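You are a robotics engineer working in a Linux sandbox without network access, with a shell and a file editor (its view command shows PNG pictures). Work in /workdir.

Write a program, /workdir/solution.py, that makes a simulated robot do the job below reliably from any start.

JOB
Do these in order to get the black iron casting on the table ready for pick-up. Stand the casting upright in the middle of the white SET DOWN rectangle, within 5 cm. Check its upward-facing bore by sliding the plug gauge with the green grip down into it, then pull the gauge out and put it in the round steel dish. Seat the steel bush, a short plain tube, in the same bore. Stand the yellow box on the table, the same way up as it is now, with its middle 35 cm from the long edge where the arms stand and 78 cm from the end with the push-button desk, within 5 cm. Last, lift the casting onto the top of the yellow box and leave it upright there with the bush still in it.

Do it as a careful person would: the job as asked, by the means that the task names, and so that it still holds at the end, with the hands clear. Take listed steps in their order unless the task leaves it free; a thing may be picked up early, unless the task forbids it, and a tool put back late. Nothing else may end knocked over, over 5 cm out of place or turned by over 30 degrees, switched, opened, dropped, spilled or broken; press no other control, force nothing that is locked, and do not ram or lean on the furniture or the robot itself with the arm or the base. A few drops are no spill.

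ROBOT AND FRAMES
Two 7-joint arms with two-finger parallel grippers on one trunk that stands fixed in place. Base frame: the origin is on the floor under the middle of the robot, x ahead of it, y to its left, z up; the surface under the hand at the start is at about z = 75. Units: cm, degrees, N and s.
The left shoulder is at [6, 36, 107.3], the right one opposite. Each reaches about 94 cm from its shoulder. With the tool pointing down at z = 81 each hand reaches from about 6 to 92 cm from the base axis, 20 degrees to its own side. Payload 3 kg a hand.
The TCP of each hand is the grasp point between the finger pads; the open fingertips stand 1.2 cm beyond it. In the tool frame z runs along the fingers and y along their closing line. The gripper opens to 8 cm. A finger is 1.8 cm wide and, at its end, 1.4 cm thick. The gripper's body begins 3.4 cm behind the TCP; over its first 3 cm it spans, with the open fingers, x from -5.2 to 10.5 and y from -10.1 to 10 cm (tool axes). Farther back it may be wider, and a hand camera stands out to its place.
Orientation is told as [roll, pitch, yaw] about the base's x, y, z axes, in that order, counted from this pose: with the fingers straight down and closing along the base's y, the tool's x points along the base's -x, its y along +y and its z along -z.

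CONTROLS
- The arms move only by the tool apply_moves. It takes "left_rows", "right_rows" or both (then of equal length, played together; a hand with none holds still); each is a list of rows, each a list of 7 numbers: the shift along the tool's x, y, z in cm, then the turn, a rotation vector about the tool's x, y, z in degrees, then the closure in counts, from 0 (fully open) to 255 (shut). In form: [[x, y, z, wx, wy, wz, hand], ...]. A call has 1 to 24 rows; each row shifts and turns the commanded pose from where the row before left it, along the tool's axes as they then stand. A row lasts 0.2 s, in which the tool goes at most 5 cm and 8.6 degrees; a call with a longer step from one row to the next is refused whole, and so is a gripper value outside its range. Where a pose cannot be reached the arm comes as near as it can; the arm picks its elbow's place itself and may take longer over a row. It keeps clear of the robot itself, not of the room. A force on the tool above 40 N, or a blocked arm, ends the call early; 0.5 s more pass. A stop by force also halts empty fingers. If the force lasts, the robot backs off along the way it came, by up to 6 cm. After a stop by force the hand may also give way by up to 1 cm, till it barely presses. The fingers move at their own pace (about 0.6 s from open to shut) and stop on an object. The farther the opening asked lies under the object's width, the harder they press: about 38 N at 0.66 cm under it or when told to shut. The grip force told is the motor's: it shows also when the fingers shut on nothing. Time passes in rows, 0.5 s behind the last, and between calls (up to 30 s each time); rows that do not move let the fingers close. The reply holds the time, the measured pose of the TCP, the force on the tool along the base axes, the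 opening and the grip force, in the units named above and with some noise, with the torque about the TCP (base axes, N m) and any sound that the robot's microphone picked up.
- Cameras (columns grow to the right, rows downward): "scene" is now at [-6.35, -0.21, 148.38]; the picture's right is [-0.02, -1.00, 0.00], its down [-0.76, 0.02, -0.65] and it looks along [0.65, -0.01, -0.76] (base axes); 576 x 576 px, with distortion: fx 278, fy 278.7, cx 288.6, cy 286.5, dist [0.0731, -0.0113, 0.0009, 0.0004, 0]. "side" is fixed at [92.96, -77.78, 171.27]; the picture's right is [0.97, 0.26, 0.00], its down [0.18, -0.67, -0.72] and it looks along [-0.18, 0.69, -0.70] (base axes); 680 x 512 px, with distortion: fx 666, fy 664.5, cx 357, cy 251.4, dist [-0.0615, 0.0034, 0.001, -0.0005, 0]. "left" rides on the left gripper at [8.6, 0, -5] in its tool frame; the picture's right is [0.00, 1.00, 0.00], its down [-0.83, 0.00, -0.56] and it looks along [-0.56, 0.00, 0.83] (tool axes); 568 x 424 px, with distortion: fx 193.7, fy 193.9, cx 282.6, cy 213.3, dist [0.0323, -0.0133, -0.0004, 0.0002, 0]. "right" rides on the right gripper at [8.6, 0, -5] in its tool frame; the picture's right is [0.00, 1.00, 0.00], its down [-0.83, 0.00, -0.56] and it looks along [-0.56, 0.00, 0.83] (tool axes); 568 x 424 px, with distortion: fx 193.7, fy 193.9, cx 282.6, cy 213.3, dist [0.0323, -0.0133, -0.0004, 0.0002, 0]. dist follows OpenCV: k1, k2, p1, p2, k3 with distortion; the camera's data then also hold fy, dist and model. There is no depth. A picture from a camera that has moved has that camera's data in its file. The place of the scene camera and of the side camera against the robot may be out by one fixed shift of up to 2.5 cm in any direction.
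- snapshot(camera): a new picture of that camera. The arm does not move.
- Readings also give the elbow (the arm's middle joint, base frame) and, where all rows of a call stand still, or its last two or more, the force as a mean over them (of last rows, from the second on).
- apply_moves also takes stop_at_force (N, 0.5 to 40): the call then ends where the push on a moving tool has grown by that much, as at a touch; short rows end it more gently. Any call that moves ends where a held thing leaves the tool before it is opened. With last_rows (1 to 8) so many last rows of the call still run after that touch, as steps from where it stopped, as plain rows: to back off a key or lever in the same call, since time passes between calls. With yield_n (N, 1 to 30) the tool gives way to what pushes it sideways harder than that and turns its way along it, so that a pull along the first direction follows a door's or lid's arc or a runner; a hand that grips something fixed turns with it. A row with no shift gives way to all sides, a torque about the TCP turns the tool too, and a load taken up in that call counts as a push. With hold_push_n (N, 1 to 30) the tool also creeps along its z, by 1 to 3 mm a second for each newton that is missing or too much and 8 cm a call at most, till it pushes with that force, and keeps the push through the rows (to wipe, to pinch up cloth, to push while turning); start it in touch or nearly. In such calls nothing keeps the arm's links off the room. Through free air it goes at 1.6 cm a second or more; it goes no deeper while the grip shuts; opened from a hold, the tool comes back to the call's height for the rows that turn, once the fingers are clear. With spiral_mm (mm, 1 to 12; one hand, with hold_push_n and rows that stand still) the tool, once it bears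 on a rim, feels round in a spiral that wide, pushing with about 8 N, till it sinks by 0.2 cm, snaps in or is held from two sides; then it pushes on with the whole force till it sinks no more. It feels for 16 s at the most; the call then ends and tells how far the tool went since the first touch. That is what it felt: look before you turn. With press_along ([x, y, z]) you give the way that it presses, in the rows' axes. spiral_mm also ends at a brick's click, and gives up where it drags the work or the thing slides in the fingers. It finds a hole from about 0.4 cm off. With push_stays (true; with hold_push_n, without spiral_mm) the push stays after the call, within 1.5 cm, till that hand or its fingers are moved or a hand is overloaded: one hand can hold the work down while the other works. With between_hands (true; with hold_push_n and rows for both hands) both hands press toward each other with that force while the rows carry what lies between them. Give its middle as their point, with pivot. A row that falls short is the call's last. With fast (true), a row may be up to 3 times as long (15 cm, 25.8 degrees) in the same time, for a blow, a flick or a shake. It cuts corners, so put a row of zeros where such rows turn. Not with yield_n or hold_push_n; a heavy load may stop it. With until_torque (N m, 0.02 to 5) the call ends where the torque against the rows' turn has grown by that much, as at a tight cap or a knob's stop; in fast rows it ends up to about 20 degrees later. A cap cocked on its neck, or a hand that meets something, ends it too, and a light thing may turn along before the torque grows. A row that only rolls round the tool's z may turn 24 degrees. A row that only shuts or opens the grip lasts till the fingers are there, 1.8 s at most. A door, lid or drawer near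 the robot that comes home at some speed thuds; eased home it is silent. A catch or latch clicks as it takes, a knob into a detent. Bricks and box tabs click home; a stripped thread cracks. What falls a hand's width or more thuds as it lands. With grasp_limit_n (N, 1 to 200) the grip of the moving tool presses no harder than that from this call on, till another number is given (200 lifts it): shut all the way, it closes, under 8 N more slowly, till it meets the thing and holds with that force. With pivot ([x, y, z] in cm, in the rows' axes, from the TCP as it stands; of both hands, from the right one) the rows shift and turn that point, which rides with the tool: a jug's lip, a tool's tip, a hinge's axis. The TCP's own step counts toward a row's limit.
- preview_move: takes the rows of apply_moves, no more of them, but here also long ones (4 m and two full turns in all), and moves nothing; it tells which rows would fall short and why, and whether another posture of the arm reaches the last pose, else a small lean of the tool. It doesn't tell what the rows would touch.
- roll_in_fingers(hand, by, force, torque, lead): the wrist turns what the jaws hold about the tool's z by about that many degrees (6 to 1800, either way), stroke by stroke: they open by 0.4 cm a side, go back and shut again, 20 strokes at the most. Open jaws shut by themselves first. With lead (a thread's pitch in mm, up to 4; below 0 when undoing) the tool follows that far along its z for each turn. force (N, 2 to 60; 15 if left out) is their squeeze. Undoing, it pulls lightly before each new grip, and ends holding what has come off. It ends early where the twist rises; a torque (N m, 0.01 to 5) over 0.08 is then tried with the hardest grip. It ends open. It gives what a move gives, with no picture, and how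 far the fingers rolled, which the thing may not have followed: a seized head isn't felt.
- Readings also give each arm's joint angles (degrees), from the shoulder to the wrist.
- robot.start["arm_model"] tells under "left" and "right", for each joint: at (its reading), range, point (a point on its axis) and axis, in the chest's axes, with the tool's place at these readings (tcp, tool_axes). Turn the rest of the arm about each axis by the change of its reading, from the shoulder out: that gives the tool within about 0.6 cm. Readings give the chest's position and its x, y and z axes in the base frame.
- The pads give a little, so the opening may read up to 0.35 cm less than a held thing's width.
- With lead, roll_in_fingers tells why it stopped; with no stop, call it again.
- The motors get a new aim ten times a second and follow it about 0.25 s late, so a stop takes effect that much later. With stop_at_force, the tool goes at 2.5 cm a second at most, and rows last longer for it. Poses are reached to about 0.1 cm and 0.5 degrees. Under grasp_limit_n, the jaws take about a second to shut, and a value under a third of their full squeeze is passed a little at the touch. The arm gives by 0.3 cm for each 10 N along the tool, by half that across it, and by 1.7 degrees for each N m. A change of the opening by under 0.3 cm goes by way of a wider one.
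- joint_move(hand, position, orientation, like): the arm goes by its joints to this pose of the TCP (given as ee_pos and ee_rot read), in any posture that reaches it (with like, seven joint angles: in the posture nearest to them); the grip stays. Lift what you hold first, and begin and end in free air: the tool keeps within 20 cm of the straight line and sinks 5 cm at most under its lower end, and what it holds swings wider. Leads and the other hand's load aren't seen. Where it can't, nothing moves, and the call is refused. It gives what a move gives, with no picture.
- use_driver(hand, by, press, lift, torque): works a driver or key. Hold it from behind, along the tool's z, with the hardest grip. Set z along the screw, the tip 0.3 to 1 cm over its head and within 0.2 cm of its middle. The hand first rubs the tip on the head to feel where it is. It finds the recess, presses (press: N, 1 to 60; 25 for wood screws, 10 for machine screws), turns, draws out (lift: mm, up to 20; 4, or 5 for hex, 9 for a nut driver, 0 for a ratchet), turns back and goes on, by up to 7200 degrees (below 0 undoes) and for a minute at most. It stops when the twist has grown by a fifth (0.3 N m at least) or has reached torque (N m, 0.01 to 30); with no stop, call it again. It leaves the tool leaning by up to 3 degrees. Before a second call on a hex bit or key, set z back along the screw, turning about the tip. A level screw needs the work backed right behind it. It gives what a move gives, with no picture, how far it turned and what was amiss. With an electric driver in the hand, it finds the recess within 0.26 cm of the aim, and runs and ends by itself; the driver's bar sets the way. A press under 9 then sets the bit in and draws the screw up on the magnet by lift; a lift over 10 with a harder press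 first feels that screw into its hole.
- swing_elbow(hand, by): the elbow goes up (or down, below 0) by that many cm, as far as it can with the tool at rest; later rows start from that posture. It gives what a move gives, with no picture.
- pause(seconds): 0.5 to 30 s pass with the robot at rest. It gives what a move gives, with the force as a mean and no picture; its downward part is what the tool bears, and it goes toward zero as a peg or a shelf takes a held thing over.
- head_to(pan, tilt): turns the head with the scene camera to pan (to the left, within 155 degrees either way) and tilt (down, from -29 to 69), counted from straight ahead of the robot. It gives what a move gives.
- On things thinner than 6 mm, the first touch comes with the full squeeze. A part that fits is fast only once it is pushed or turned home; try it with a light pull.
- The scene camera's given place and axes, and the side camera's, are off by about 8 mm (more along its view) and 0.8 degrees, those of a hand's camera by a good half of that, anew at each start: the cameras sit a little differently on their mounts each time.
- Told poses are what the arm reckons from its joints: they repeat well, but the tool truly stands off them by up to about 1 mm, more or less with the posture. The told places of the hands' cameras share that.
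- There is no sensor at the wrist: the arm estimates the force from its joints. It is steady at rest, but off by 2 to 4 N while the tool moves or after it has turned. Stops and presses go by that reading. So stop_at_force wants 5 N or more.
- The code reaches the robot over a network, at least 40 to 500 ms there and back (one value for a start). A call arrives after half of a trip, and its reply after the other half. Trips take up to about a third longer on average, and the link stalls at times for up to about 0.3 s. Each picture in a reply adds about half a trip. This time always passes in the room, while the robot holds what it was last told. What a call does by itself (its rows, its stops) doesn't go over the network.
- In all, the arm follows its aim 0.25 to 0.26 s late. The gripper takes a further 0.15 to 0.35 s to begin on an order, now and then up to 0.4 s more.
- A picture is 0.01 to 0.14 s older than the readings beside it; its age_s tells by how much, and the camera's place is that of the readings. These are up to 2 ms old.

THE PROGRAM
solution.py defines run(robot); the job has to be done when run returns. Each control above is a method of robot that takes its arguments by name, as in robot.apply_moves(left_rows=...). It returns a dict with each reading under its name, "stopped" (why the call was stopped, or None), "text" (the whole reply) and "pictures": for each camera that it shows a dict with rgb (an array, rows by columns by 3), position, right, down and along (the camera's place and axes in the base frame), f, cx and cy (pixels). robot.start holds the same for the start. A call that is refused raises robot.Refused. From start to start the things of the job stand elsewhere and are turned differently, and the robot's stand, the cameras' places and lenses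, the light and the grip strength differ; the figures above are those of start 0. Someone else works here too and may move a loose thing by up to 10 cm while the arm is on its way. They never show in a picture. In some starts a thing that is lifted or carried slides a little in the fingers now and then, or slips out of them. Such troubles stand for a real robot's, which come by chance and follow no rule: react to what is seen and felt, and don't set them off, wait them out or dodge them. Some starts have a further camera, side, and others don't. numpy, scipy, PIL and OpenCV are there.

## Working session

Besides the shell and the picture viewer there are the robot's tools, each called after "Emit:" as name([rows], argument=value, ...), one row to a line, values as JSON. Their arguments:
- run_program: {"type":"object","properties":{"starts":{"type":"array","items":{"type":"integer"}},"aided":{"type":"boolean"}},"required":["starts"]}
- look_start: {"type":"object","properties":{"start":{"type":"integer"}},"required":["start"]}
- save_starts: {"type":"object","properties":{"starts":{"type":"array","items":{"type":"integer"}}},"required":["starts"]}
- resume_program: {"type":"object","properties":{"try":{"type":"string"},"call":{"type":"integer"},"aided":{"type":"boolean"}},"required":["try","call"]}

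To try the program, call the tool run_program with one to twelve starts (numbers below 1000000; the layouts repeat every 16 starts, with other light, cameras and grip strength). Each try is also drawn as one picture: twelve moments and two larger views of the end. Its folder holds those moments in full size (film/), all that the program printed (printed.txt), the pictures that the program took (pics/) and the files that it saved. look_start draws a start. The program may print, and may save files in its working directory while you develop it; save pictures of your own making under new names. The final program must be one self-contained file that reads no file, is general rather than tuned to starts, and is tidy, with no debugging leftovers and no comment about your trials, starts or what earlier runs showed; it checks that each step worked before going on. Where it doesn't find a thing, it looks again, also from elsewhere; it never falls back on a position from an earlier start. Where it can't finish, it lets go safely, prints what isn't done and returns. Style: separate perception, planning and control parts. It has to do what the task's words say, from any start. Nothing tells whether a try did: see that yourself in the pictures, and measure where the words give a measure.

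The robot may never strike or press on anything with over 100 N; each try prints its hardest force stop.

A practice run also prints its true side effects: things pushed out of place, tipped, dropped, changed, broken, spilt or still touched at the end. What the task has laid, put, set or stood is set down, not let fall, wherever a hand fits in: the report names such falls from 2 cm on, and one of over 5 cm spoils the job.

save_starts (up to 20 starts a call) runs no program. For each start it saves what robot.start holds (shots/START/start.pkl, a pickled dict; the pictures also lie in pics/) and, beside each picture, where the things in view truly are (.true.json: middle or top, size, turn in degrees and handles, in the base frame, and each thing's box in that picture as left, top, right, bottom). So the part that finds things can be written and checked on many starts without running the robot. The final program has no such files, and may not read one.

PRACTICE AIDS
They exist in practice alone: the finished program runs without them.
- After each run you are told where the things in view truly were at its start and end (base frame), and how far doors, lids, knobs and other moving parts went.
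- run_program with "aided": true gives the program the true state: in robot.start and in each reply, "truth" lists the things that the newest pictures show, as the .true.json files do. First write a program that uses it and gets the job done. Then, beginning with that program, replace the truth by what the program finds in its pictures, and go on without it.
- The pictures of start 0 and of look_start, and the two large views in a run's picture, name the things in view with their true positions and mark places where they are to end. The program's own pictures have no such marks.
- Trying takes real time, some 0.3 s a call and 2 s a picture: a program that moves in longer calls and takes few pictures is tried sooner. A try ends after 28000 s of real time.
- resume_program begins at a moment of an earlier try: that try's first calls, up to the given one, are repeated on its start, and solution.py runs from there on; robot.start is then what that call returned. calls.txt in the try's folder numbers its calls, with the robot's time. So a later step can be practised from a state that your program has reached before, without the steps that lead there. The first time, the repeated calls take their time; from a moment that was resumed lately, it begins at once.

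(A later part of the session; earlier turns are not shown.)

View /workdir/v/side0.png

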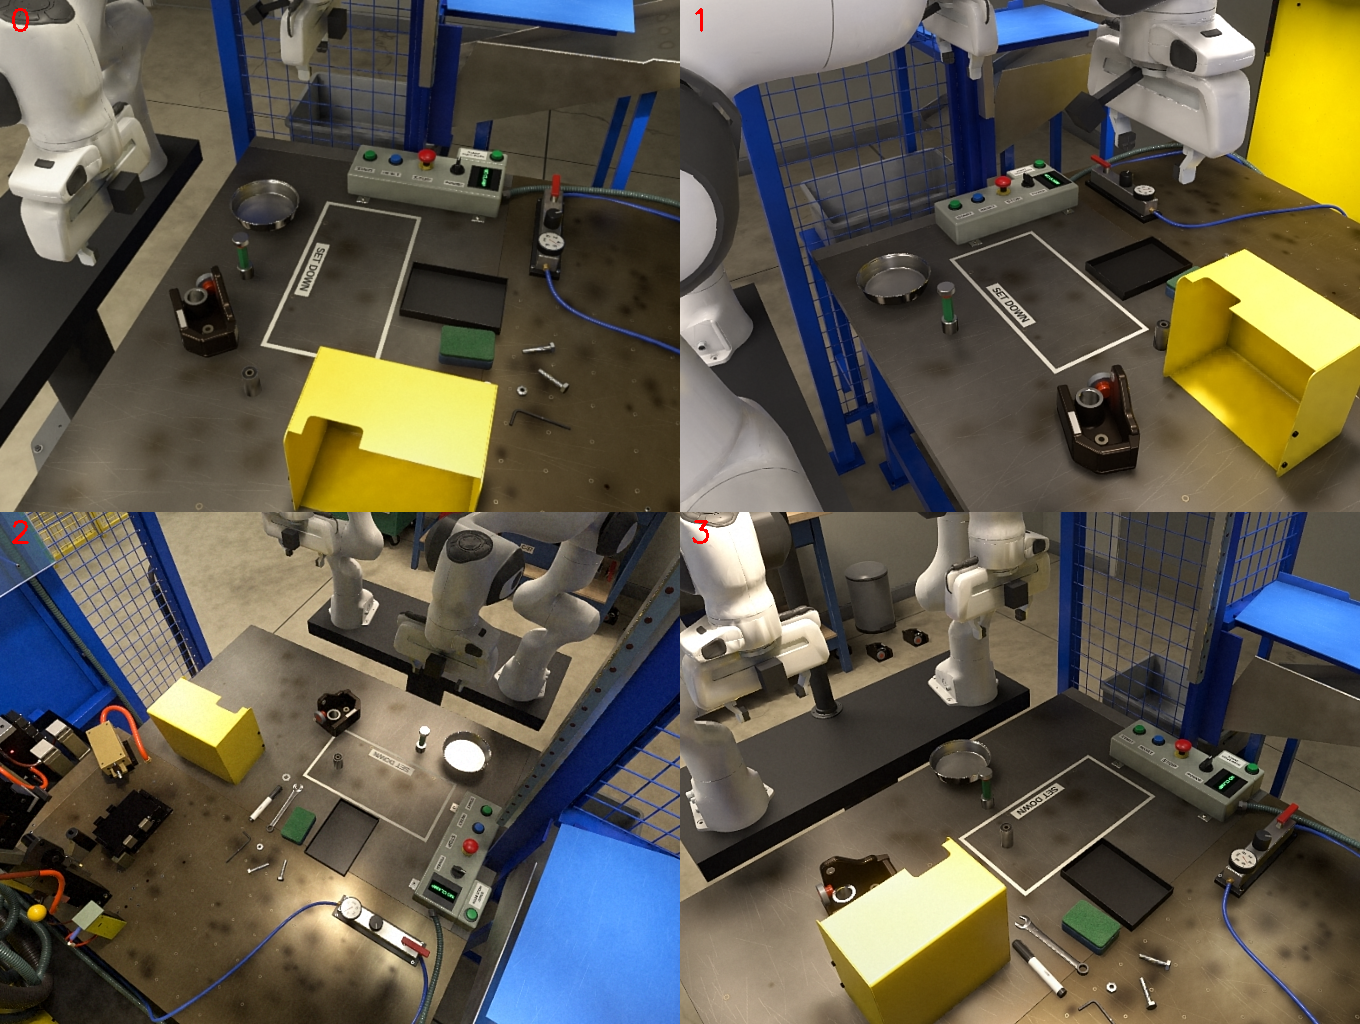

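View /workdir/v/side1.png

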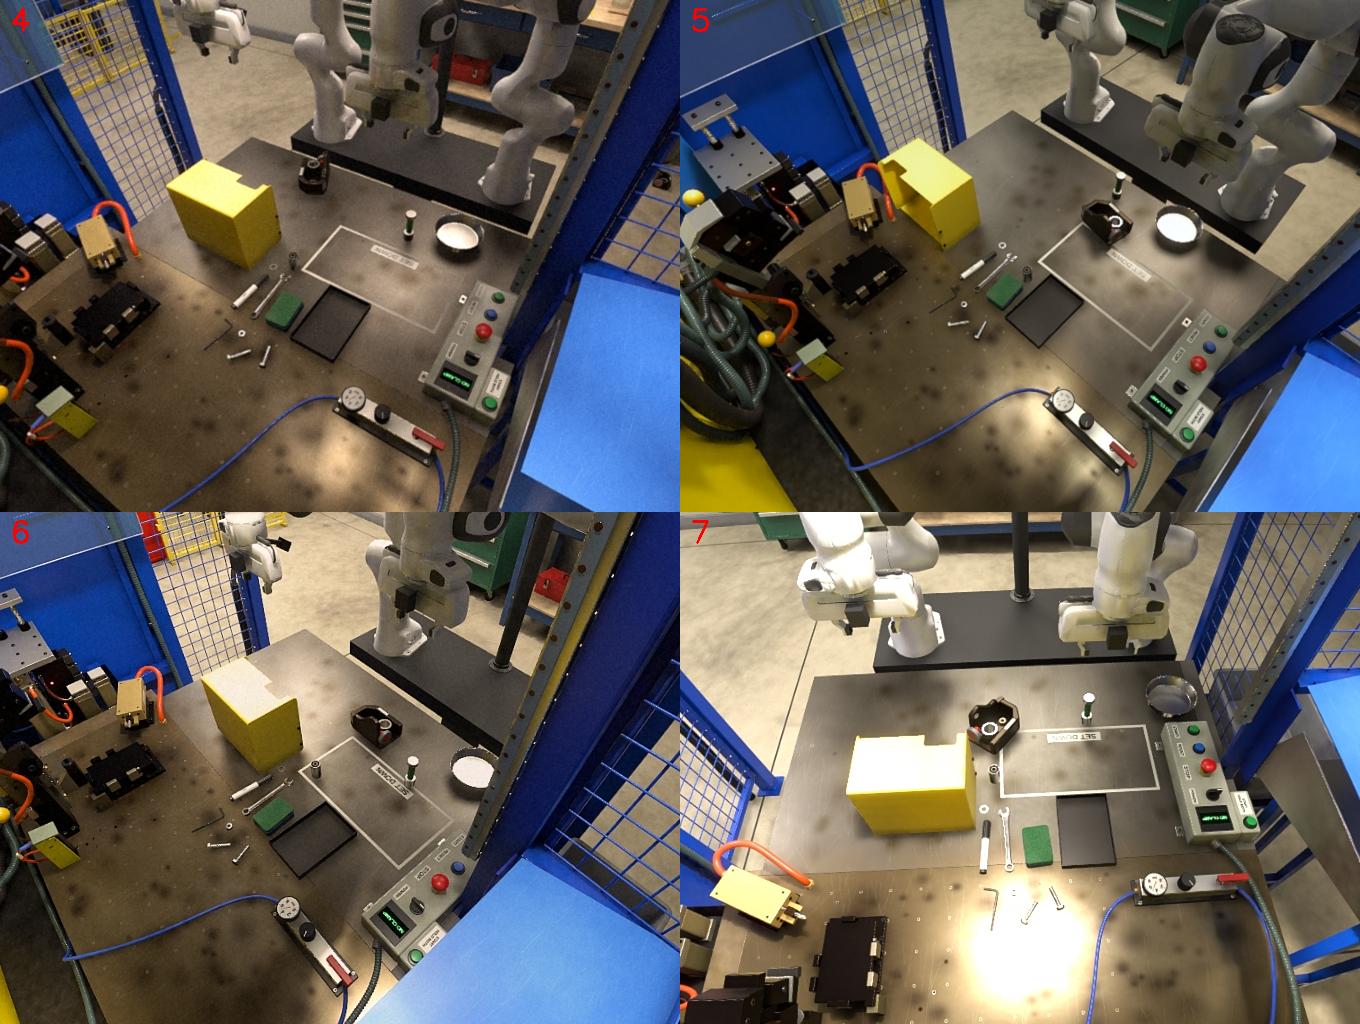

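View /workdir/v/side2.png

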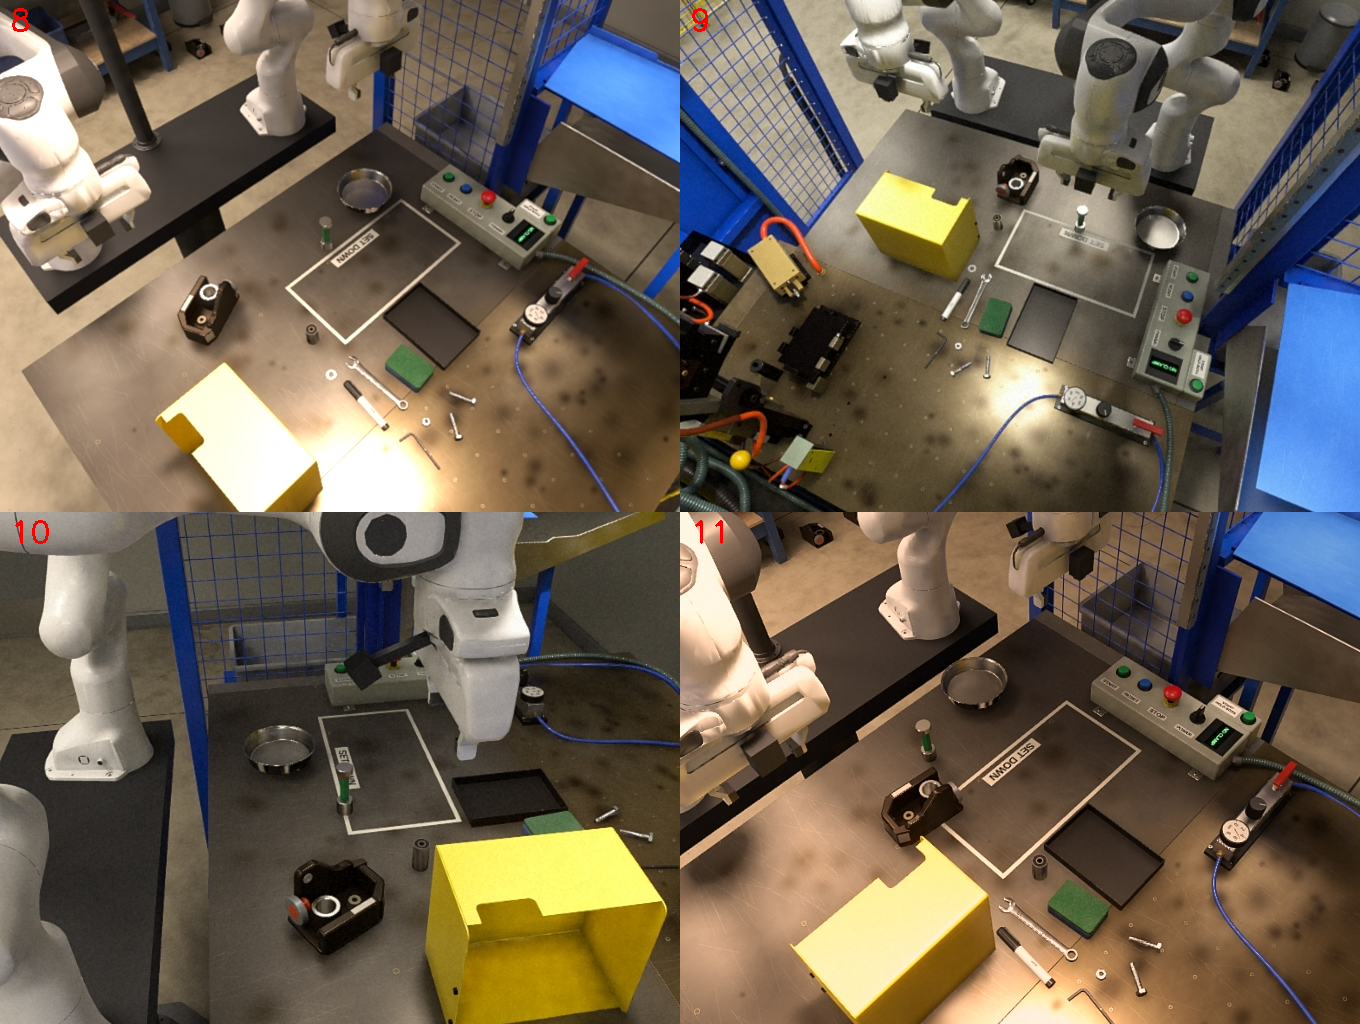

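View /workdir/v/side3.png

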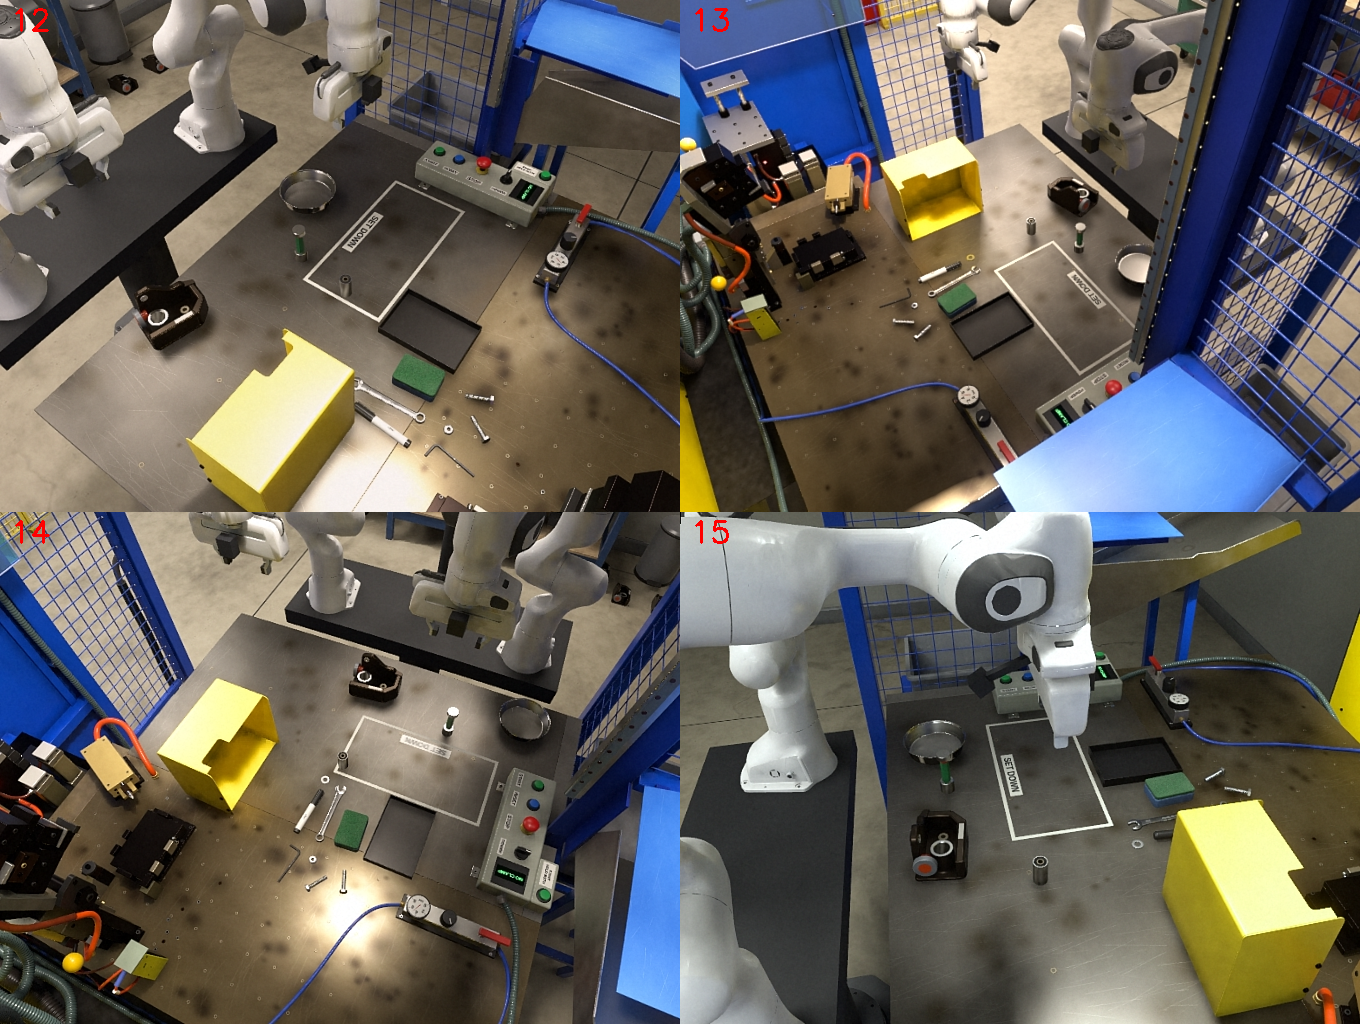

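```bash
cd /workdir; python3 -c "
import cv2, numpy as np, json
ims=[]
for i in [0,1,8,10,11,12,15,7,14,3,6,9]:
    t=json.load(open(f'shots/{i}/pics/000_side.true.json'))['things']
    b=[o for o in t if o['name']=='iron casting'][0]['box']
    im=cv2.imread(f'shots/{i}/pics/000_side.png')
    cx,cy=(b[0]+b[2])/2,(b[1]+b[3])/2
    c=cv2.getRectSubPix(im,(110,110),(cx,cy))
    c=(255*(c/255.)**0.6).astype(np.uint8)
    c=cv2.resize(c,(385,385),interpolation=cv2.INTER_CUBIC); cv2.putText(c,str(i),(10,30),0,1,(0,0,255),2); ims.append(c)
cv2.imwrite('v/a.png',np.vstack([np.hstack(ims[4*k:4*k+4]) for k in range(3)]))
"
```

```text
(no output)
```

View /workdir/v/a.png

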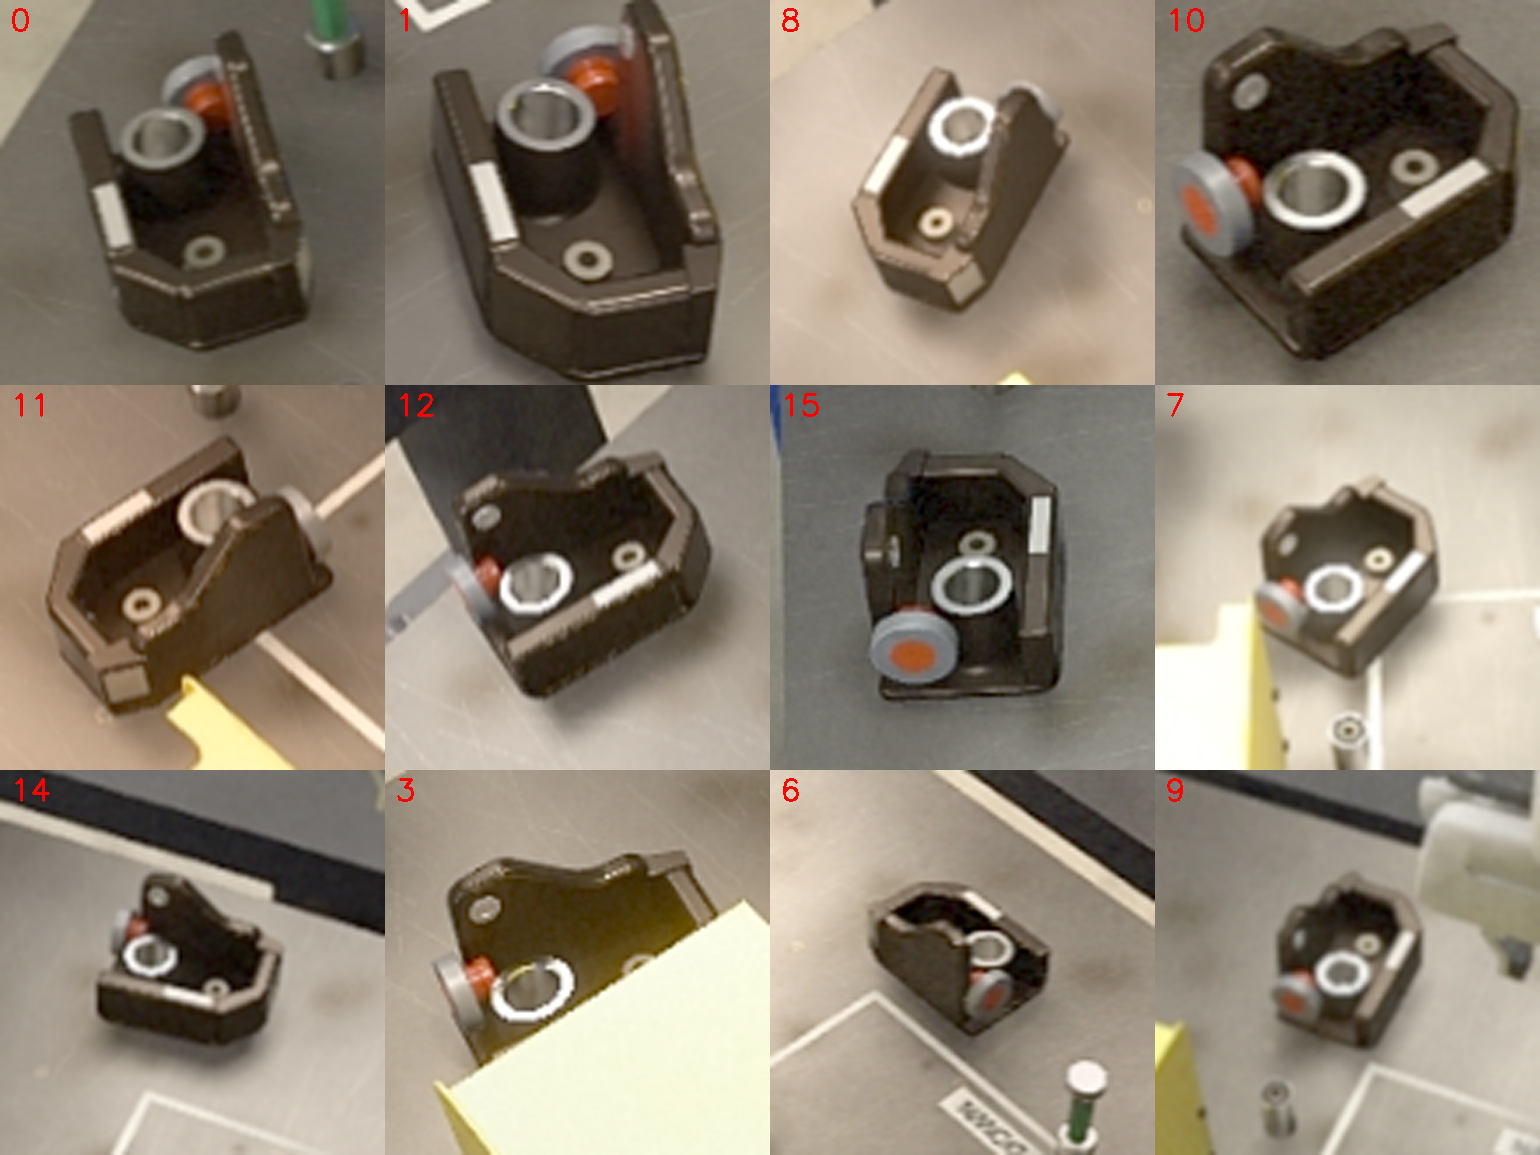

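```bash
cd /workdir; python3 -c "
import pickle, numpy as np, json
from scipy.spatial.transform import Rotation as Ro
np.set_printoptions(precision=2,suppress=True,linewidth=200)
R0=np.diag([-1,1,-1.])
for i in range(16):
    s=pickle.load(open(f'shots/{i}/start.pkl','rb'))
    print('---',i, s['left_gripper_width'])
    for h in ['left','right']:
        R=Ro.from_euler('xyz',s[h+'_ee_rot'],degrees=True).as_matrix()@R0
        p=s['pictures'][h]
        print(h,R.T@(p['position']-s[h+'_ee_pos']),R.T@p['right'],R.T@p['along'],p['rgb'].shape,p['f'],p['dist'],p['model'], s[h+'_ee_rot'])
    p=s['pictures']['scene']; print('scene',p['position'],p['rgb'].shape,p['f'],p['dist'],p['model'])
"; python3 -c "
import cv2, numpy as np
ims=[]
for i in range(16):
    im=cv2.imread(f'shots/{i}/pics/000_right.png'); s=340/im.shape[1]; im=cv2.resize(im,None,fx=s,fy=s,interpolation=cv2.INTER_AREA); c=np.zeros((280,340,3),np.uint8); c[:im.shape[0],:im.shape[1]]=im[:280]; cv2.putText(c,str(i),(10,30),0,1,(0,0,255),2); ims.append(c)
cv2.imwrite('v/a.png',np.vstack([np.hstack(ims[4*k:4*k+4]) for k in range(4)]))
ims=[]
for i in range(16):
    im=cv2.imread(f'shots/{i}/pics/000_scene.png'); s=340/im.shape[1]; im=cv2.resize(im,None,fx=s,fy=s,interpolation=cv2.INTER_AREA); c=np.zeros((280,340,3),np.uint8); c[:im.shape[0],:im.shape[1]]=im[:280]; cv2.putText(c,str(i),(10,30),0,1,(0,0,255),2); ims.append(c)
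cv2.imwrite('v/b.png',np.vstack([np.hstack(ims[4*k:4*k+4]) for k in range(4)]))
"
```

```text
--- 0 8.0
left [ 8.54  0.03 -5.12] [-0.  1. -0.] [-0.56 -0.    0.83] (424, 568, 3) 193.7 [ 0.03 -0.01 -0.    0.    0.  ] radial [0.0, 0.0, 0.0]
right [ 8.63 -0.07 -5.01] [-0.  1. -0.] [-0.56  0.    0.83] (424, 568, 3) 193.7 [ 0.03 -0.01 -0.    0.    0.  ] radial [0.0, -0.1, -0.1]
scene [ -6.35  -0.21 148.38] (576, 576, 3) 278.0 [ 0.07 -0.01  0.    0.    0.  ] radial
--- 1 8.0
left [ 8.53 -0.02 -5.14] [ 0.  1. -0.] [-0.56  0.    0.83] (424, 568, 3) 193.7 [ 0.03 -0.01 -0.    0.    0.  ] radial [0.0, 0.0, -0.1]
right [ 8.65 -0.05 -4.96] [ 0.  1. -0.] [-0.56  0.    0.83] (424, 568, 3) 193.7 [ 0.03 -0.01 -0.    0.    0.  ] radial [0.1, -0.1, -0.2]
scene [ -5.84  -0.66 149.1 ] (576, 576, 3) 216.9 [ 0.07 -0.01  0.    0.    0.  ] radial
--- 2 8.0
left [ 8.57 -0.01 -5.11] [0. 1. 0.] [-0.56 -0.    0.83] (424, 568, 3) 193.7 [ 0.03 -0.01 -0.    0.    0.  ] radial [0.0, 0.0, -0.1]
right [ 8.61 -0.03 -5.01] [0. 1. 0.] [-0.56 -0.    0.83] (424, 568, 3) 193.7 [ 0.03 -0.01 -0.    0.    0.  ] radial [0.0, 0.0, -0.1]
scene [ -5.02   0.11 150.46] (576, 576, 3) 238.9 [ 0.07 -0.01  0.    0.    0.  ] radial
--- 3 8.0
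left [ 8.67 -0.01 -5.12] [0. 1. 0.] [-0.56  0.    0.83] (424, 568, 3) 193.7 [ 0.03 -0.01 -0.    0.    0.  ] radial [0.0, 0.0, 0.0]
right [ 8.62  0.03 -4.99] [-0.  1. -0.] [-0.56 -0.    0.83] (424, 568, 3) 193.7 [ 0.03 -0.01 -0.    0.    0.  ] radial [0.0, 0.0, -0.1]
scene [ -5.76   0.23 149.21] (576, 576, 3) 231.4 [ 0.07 -0.01  0.    0.    0.  ] radial
--- 4 7.99
left [ 8.6   0.09 -5.16] [0. 1. 0.] [-0.56 -0.    0.83] (424, 568, 3) 193.7 [ 0.03 -0.01 -0.    0.    0.  ] radial [0.0, 0.0, -0.1]
right [ 8.58 -0.03 -4.98] [0. 1. 0.] [-0.56 -0.    0.83] (424, 568, 3) 193.7 [ 0.03 -0.01 -0.    0.    0.  ] radial [0.0, 0.0, -0.1]
scene [ -6.37   0.26 148.36] (576, 576, 3) 257.7 [ 0.07 -0.01  0.    0.    0.  ] radial
--- 5 8.0
left [ 8.68  0.02 -5.11] [-0.  1.  0.] [-0.56 -0.    0.83] (424, 568, 3) 193.7 [ 0.03 -0.01 -0.    0.    0.  ] radial [0.1, 0.0, -0.1]
right [ 8.6   0.01 -5.02] [-0.  1.  0.] [-0.56 -0.    0.83] (424, 568, 3) 193.7 [ 0.03 -0.01 -0.    0.    0.  ] radial [0.0, 0.0, -0.1]
scene [ -6.81   0.35 147.85] (576, 576, 3) 242.7 [ 0.07 -0.01  0.    0.    0.  ] radial
--- 6 8.01
left [ 8.67  0.   -5.18] [0. 1. 0.] [-0.56  0.    0.83] (424, 568, 3) 193.7 [ 0.03 -0.01 -0.    0.    0.  ] radial [0.0, -0.1, 0.0]
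right [ 8.59  0.06 -5.  ] [0. 1. 0.] [-0.56 -0.    0.83] (424, 568, 3) 193.7 [ 0.03 -0.01 -0.    0.    0.  ] radial [0.0, 0.0, -0.1]
scene [ -5.84  -0.57 149.09] (576, 576, 3) 209.8 [ 0.07 -0.01  0.    0.    0.  ] radial
--- 7 8.01
left [ 8.66 -0.02 -5.12] [-0.  1.  0.] [-0.56 -0.    0.83] (424, 568, 3) 193.7 [ 0.03 -0.01 -0.    0.    0.  ] radial [0.0, 0.0, 0.0]
right [ 8.63  0.04 -5.01] [-0.  1.  0.] [-0.56 -0.    0.83] (424, 568, 3) 193.7 [ 0.03 -0.01 -0.    0.    0.  ] radial [0.0, 0.0, 0.0]
scene [ -5.81   1.04 149.19] (576, 576, 3) 213.7 [ 0.07 -0.01  0.    0.    0.  ] radial
--- 8 8.0
left [ 8.65 -0.05 -5.1 ] [-0.  1. -0.] [-0.56  0.    0.83] (424, 568, 3) 193.7 [ 0.03 -0.01 -0.    0.    0.  ] radial [0.0, 0.0, 0.0]
right [ 8.65 -0.02 -5.  ] [ 0.  1. -0.] [-0.56  0.    0.83] (424, 568, 3) 193.7 [ 0.03 -0.01 -0.    0.    0.  ] radial [0.0, 0.0, 0.0]
scene [ -6.26   1.11 148.57] (576, 576, 3) 238.9 [ 0.07 -0.01  0.    0.    0.  ] radial
--- 9 8.0
left [ 8.66  0.08 -5.13] [0. 1. 0.] [-0.56 -0.    0.83] (424, 568, 3) 193.7 [ 0.03 -0.01 -0.    0.    0.  ] radial [0.0, 0.0, -0.1]
right [ 8.55  0.02 -4.98] [0. 1. 0.] [-0.56  0.    0.83] (424, 568, 3) 193.7 [ 0.03 -0.01 -0.    0.    0.  ] radial [0.0, -0.1, -0.1]
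scene [ -6.48   1.56 148.38] (576, 576, 3) 284.0 [ 0.07 -0.01  0.    0.    0.  ] radial
--- 10 8.0
left [ 8.97  0.02 -4.87] [-0.  1. -0.] [-0.56  0.    0.83] (424, 568, 3) 193.7 [ 0.03 -0.01 -0.    0.    0.  ] radial [0.0, 0.0, 0.0]
right [ 8.62 -0.05 -4.99] [-0.  1. -0.] [-0.56  0.    0.83] (424, 568, 3) 193.7 [ 0.03 -0.01 -0.    0.    0.  ] radial [0.0, 0.0, 0.0]
scene [ -6.28  -0.38 148.48] (576, 576, 3) 256.2 [ 0.07 -0.01  0.    0.    0.  ] radial
--- 11 8.01
left [ 8.68 -0.01 -5.14] [0. 1. 0.] [-0.56  0.    0.83] (424, 568, 3) 193.7 [ 0.03 -0.01 -0.    0.    0.  ] radial [0.0, 0.0, 0.0]
right [ 8.62  0.07 -4.98] [0. 1. 0.] [-0.56 -0.    0.83] (424, 568, 3) 193.7 [ 0.03 -0.01 -0.    0.    0.  ] radial [0.0, 0.0, 0.0]
scene [ -6.52  -0.36 148.18] (576, 576, 3) 268.3 [ 0.07 -0.01  0.    0.    0.  ] radial
--- 12 8.01
left [ 8.66 -0.07 -5.15] [-0.  1.  0.] [-0.56 -0.    0.83] (424, 568, 3) 193.7 [ 0.03 -0.01 -0.    0.    0.  ] radial [0.0, 0.0, 0.0]
right [ 8.65  0.04 -5.01] [-0.  1. -0.] [-0.56 -0.    0.83] (424, 568, 3) 193.7 [ 0.03 -0.01 -0.    0.    0.  ] radial [0.0, 0.0, 0.0]
scene [ -6.7    1.43 148.08] (576, 576, 3) 215.2 [ 0.07 -0.01  0.    0.    0.  ] radial
--- 13 8.0
left [ 8.54  0.02 -5.14] [-0.  1. -0.] [-0.56 -0.    0.83] (424, 568, 3) 193.7 [ 0.03 -0.01 -0.    0.    0.  ] radial [0.0, -0.1, -0.1]
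right [ 8.65 -0.07 -5.  ] [-0.  1. -0.] [-0.56 -0.    0.83] (424, 568, 3) 193.7 [ 0.03 -0.01 -0.    0.    0.  ] radial [0.0, 0.0, -0.1]
scene [ -7.     0.64 147.63] (576, 576, 3) 257.0 [ 0.07 -0.01  0.    0.    0.  ] radial
--- 14 8.0
left [ 8.62  0.07 -5.14] [ 0.  1. -0.] [-0.56  0.    0.83] (424, 568, 3) 193.7 [ 0.03 -0.01 -0.    0.    0.  ] radial [0.0, 0.0, -0.1]
right [ 8.58 -0.05 -5.  ] [0. 1. 0.] [-0.56  0.    0.83] (424, 568, 3) 193.7 [ 0.03 -0.01 -0.    0.    0.  ] radial [0.0, 0.0, 0.0]
scene [ -5.44   1.68 149.91] (576, 576, 3) 266.6 [ 0.07 -0.01  0.    0.    0.  ] radial
--- 15 8.0
left [ 8.59 -0.02 -5.13] [ 0.  1. -0.] [-0.56  0.    0.83] (424, 568, 3) 193.7 [ 0.03 -0.01 -0.    0.    0.  ] radial [0.0, 0.0, -0.1]
right [ 8.64 -0.04 -5.02] [ 0.  1. -0.] [-0.56  0.    0.83] (424, 568, 3) 193.7 [ 0.03 -0.01 -0.    0.    0.  ] radial [0.0, 0.0, 0.0]
scene [ -6.76   1.16 147.97] (576, 576, 3) 262.6 [ 0.07 -0.01  0.    0.    0.  ] radial
```

View /workdir/v/a.png

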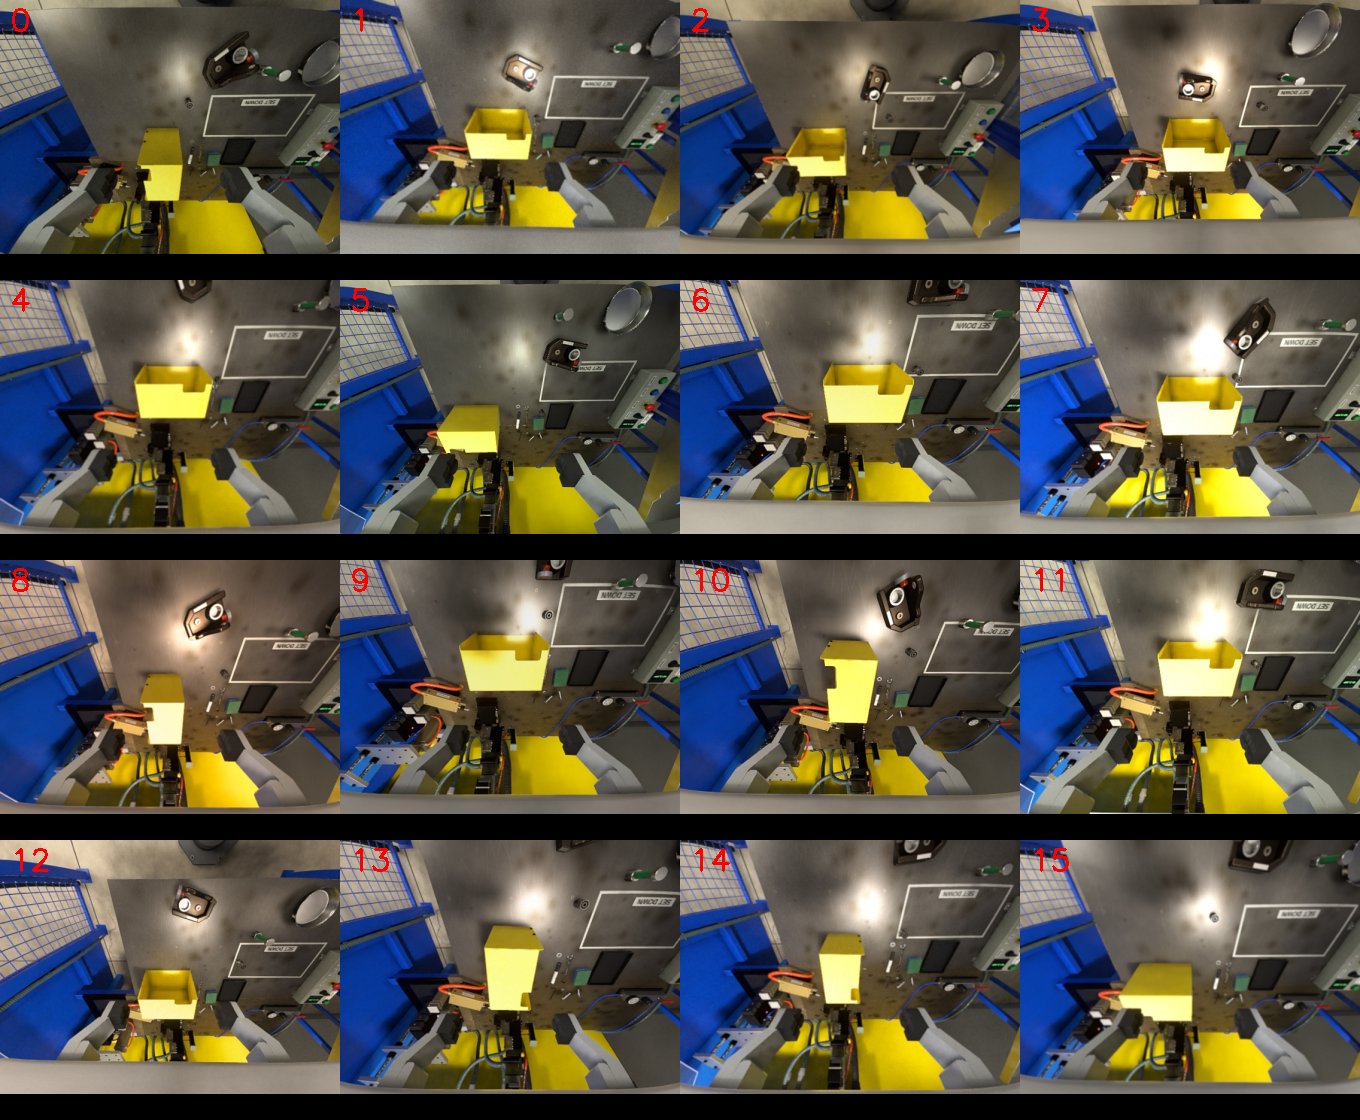

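View /workdir/v/b.png

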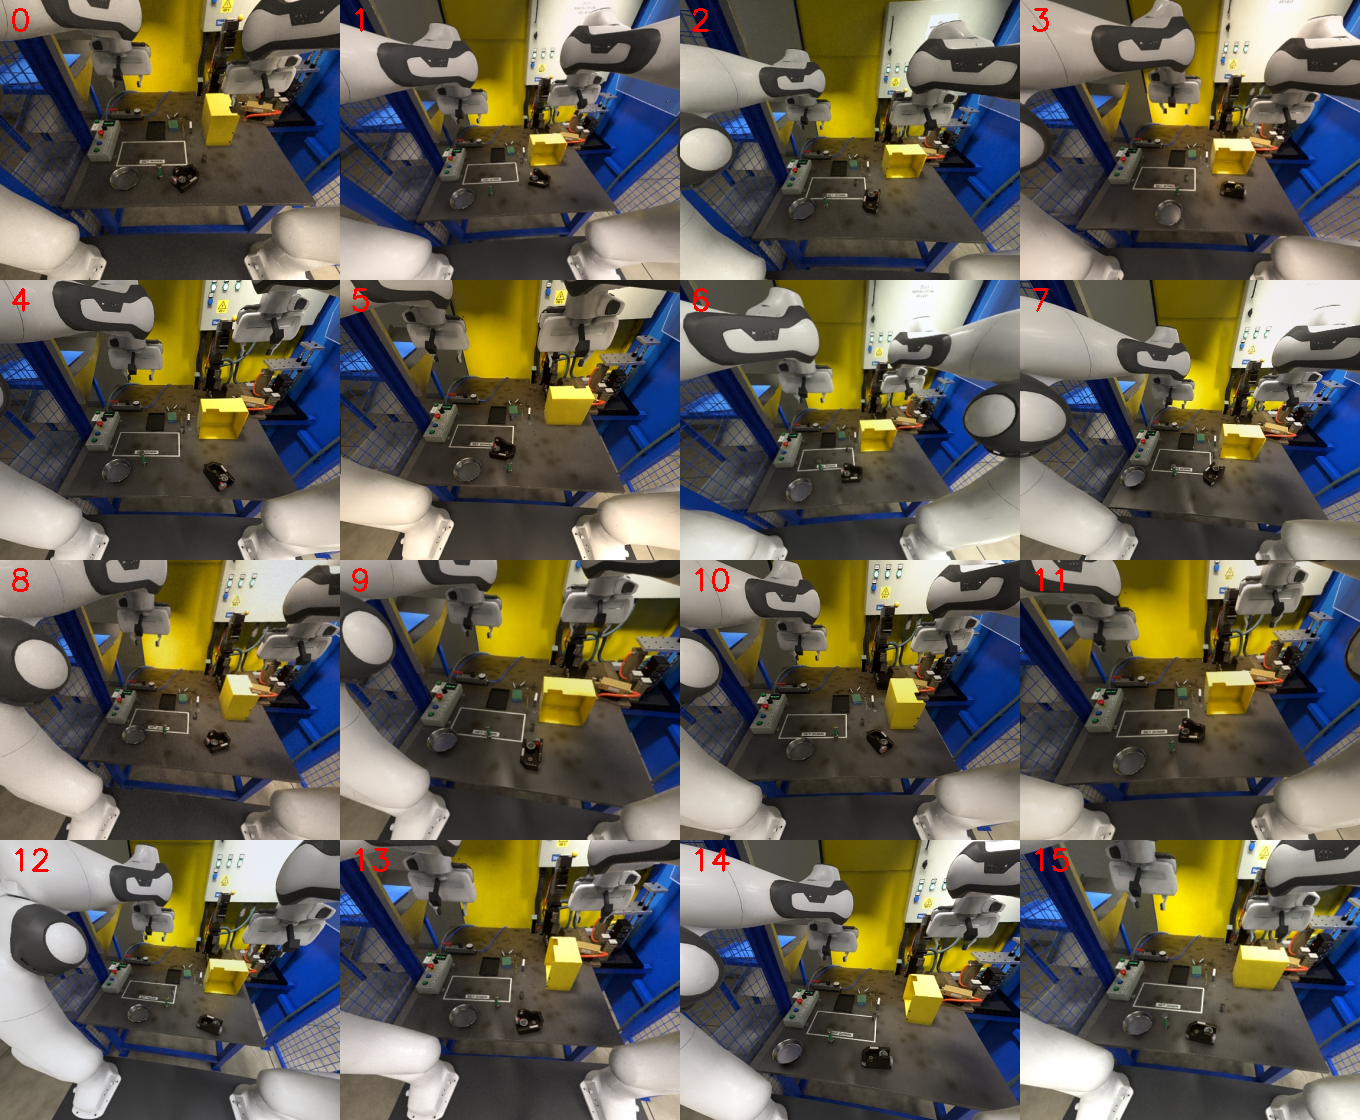

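```bash
mkdir -p /workdir/dev && cd /workdir/dev && cat > xlib.py <<'EOF'
import pickle
import numpy as np
import cv2
from scipy.spatial.transform import Rotation as Ro
np.set_printoptions(precision=2, suppress=True, linewidth=200)
R0 = np.diag([-1.0, 1.0, -1.0])

def rot(yaw=0, pitch=0, roll=0):
    return Ro.from_euler('xyz', [roll, pitch, yaw], degrees=True).as_matrix() @ R0

class X:
    def __init__(self, robot):
        self.r = robot
        self.last = robot.start
        self.grip = {'left': 0, 'right': 0}
        self.shots = []
        self.truth = {t['name']: t for t in robot.start.get('truth', [])} if not isinstance(robot.start.get('truth'), dict) else {t['name']: t for t in robot.start['truth']['things']}
    def pose(self, h):
        e = self.last[h + '_ee_rot']
        return np.array(self.last[h + '_ee_pos'], float), rot(e[2], e[1], e[0])
    def rows(self, h, p, R, step=4.5, turn=8.0, n=None, start=None):
        p0, Ra = start if start is not None else self.pose(h)
        p = np.array(p, float)
        w = Ro.from_matrix(Ra.T @ R).as_rotvec()
        if n is None:
            n = int(max(1, np.ceil(np.linalg.norm(p - p0) / step), np.ceil(np.degrees(np.linalg.norm(w)) / turn)))
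        out = []
        for i in range(n):
            Ri = Ra @ Ro.from_rotvec(w * i / n).as_matrix()
            out.append([*map(float, Ri.T @ (p - p0) / n), *map(float, np.degrees(w / n)), self.grip[h]])
        return out
    def play(self, h, rows, **kw):
        for i in range(0, len(rows), 24):
            self.last = self.r.apply_moves(**{h + '_rows': rows[i:i + 24]}, **kw)
            if self.last['stopped']:
                print('STOPPED', self.last['stopped'])
                break
        return self.last
    def go(self, h, p, R, step=4.5, turn=8.0, **kw):
        self.play(h, self.rows(h, p, R, step, turn), **kw)
        q, Q = self.pose(h)
        print('go', h, np.array(p, float), 'err', q - p, round(float(np.degrees(Ro.from_matrix(Q.T @ R).magnitude())), 2), 'F', self.last[h + '_wrist_force'], 'T', self.last[h + '_torque'], 'w', self.last[h + '_gripper_width'], self.last[h + '_finger_force'], 'q', self.last[h + '_joint angles'], 't', self.last['clock'], list(self.last.get('pictures', {})))
        return self.last
    def hand(self, h, g, n=4, **kw):
        self.grip[h] = g
        self.play(h, [[0, 0, 0, 0, 0, 0, g]] * n, **kw)
        print('hand', h, g, 'w', self.last[h + '_gripper_width'], self.last[h + '_finger_force'], 'F', self.last[h + '_wrist_force'], 'T', self.last[h + '_torque'], self.pose(h)[0])
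    def snap(self, cam, tag=''):
        self.last = self.r.snapshot(camera=cam)
        d = {k: v for k, v in self.last.items() if k != 'pictures'}
        d['pic'] = self.last['pictures'][cam]; d['cam'] = cam; d['tag'] = tag
        self.shots.append(d)
        return d
    def tr(self, name):
        t = self.last.get('truth')
        if isinstance(t, dict): t = t['things']
        for o in t or []:
            if o['name'] == name: return o
    def save(self):
        pickle.dump(self.shots, open('shots.pkl', 'wb'))
EOF
cat > e1.py <<'EOF'

def run(robot):
    x = X(robot)
    print(robot.start.get('truth'))
    c = np.array(x.truth['iron casting']['centre'])
    x.go('left', [45, 40, 120], rot(0))
    print(x.last['text'])
    print({k: v for k, v in x.last.items() if k not in ('pictures', 'text')})
    for yaw in [-90, -45, 0, 45, 90, 135, 180]:
        R = rot(yaw)
        x.go('right', [c[0], c[1], 91], R)
        x.snap('right', f'cast{yaw}')
        x.go('right', np.array([c[0], c[1], 89]) + 8 * R[:, 0], R)
        x.snap('right', f'castlow{yaw}')
    x.go('right', [c[0], c[1], 95], rot(90))
    x.go('right', [c[0], c[1], 95], rot(0))
    x.go('right', np.array([c[0] + 8.6, c[1], 93]), rot(0))
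    x.snap('right', 'top')
    g = x.truth['plug gauge']['centre']
    x.go('right', [g[0] - 4, g[1], 93], rot(0))
    x.go('right', [g[0] - 4, g[1], 87.5], rot(0))
    x.snap('right', 'gauge')
    x.go('right', [g[0] - 4, g[1], 93], rot(0))
    b = x.truth['steel bush']['centre']
    x.go('right', [b[0], b[1], 93], rot(0))
    x.go('right', [b[0], b[1], 89], rot(0))
    x.snap('right', 'bush')
    x.save()
EOF
cat xlib.py e1.py > ../solution.py
```

```text
(no output)
```

Emit:
run_program(starts=[0], aided=true)

```text
start 0: the program crashed; ended at 7 s after 3 calls; force stops 0; side effects: none; picture: runs/002_start0/film.png
truly, at the start (base frame, cm): iron casting middle [43.8, -7.3, 79.9], turned -53.0 degrees; fixture table set-down area top [66.0, 12.0, 75.0], turned -180.0 degrees; plug gauge middle [46.2, 7.0, 80.2], turned 77.0 degrees; bore top [41.4, -4.7, 76.2], turned -53.0 degrees; steel parts dish middle [43.7, 25.0, 77.1], turned 170.0 degrees; steel bush middle [57.4, -18.4, 77.6], turned 65.0 degrees; yellow box middle [83.9, -29.7, 85.8], turned 89.0 degrees; fixture table top [88.0, -2.0, 75.0], turned -180.0 degrees
truly, at the end (base frame, cm): iron casting middle [43.8, -7.3, 79.9], turned -53.0 degrees; fixture table set-down area top [66.0, 12.0, 75.0], turned -180.0 degrees; plug gauge middle [46.2, 7.0, 80.2], turned 77.0 degrees; bore top [41.4, -4.7, 76.2], turned -53.0 degrees; steel parts dish middle [43.7, 25.0, 77.1], turned 170.0 degrees; steel bush middle [57.4, -18.4, 77.6], turned 65.0 degrees; yellow box middle [83.9, -29.7, 85.8], turned 89.0 degrees; fixture table top [88.0, -2.0, 75.0], turned -180.0 degrees; washer middle [80.0, -14.3, 75.1], turned -180.0 degrees; outer green start button middle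 [62.5, 43.7, 81.8], slid to -0.0 (shut 0.0, open 0.4)
truly, parts that move: outer green start button slides from 0 (shut) to 4 (open) mm: -0 at the start, -0 to -0 on the way, -0 at the end; blue reset button slides from 0 (shut) to 4 (open) mm: -0 at the start, -0 to -0 on the way, -0 at the end
, -190.0], 'chest position': [0.02, -0.01, 107.28], 'chest axes': [[1.0, 0.0001, -0.0002], [-0.0001, 1.0, 0.0002], [0.0002, -0.0002, 1.0]], 'head pan, tilt': [-1.2, 49.5], 'truth': [{'name': 'iron casting', 'centre': [43.8, -7.3, 79.9], 'size': [15.0, 10.0, 9.9], 'yaw': -53.0, 'tilt': 0, 'foot_top_z': [75.0, 84.9]}, {'name': 'fixture table set-down area', 'top': [66.0, 12.0, 75.0], 'size': [21.6, 42.0], 'yaw': -180.0}, {'name': 'plug gauge', 'centre': [46.2, 7.0, 80.2], 'size': [3.2, 3.2, 10.4], 'yaw': 77.0, 'tilt': 0, 'foot_top_z': [75.0, 85.4]}, {'name': 'bore', 'top': [41.4, -4.7, 76.2], 'size': [3.1, 3.1], 'yaw': -53.0}, {'name': 'steel parts dish', 'centre': [43.7, 25.0, 77.1], 'size': [15.0, 14.6, 4.2], 'yaw': 170.0, 'tilt': 0, 'foot_top_z': [75.0, 79.2]}, {'name': 'steel bush', 'centre': [57.4, -18.4, 77.6], 'size': [2.8, 2.8, 5.2], 'yaw': 65.0, 'tilt': 0, 'foot_top_z': [75.0, 80.2]}, {'name': 'yellow box', 'centre': [83.9, -29.7, 85.8], 'size': [15.6, 25.0, 21.6], 'yaw': 89.0, 'tilt': 0, 'foot_top_z': [75.0, 96.6]}, {'name': 'fixture table', 'top': [88.0, -2.0, 75.0], 'size': [60.0, 60.0], 'yaw': -180.0}, {'name': 'outer green start button', 'centre': [62.5, 43.7, 81.8], 'handles': [[62.5, 43.7, 82.2]], 'moves': 'slides', 'axis': [0.0, 0.0, -1.0], 'now': -0.0, 'shut_open': [0.0, 0.4]}, {'name': 'blue reset button', 'centre': [68.5, 43.7, 81.8], 'handles': [[68.5, 43.7, 82.2]], 'moves': 'slides', 'axis': [0.0, 0.0, -1.0], 'now': -0.0, 'shut_open': [0.0, 0.4]}]}
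go right [43.8 -7.3 91. ] err [ 0.03 -0.07 -0.11] 0.37 F [-2.7, -1.6, -0.9] T [0.14, -0.17, -0.08] w 8.0 0.0 q [-56.7, -46.3, 93.8, 137.2, 58.7, 57.5, 87.4] t 6.2 []
Traceback (most recent call last):
  File "solution.py", line 73, in run
    x.go('right', np.array([c[0], c[1], 89]) + 8 * R[:, 0], R)
    ~~~~^^^^^^^^^^^^^^^^^^^^^^^^^^^^^^^^^^^^^^^^^^^^^^^^^^^^^^
  File "solution.py", line 40, in go
    self.play(h, self.rows(h, p, R, step, turn), **kw)
                 ~~~~~~~~~^^^^^^^^^^^^^^^^^^^^^
  File "solution.py", line 22, in rows
    p0, Ra = start if start is not None else self.pose(h)
                                             ~~~~~~~~~^^^
  File "solution.py", line 19, in pose
    e = self.last[h + '_ee_rot']
        ~~~~~~~~~^^^^^^^^^^^^^^^
KeyError: 'right_ee_rot'
```

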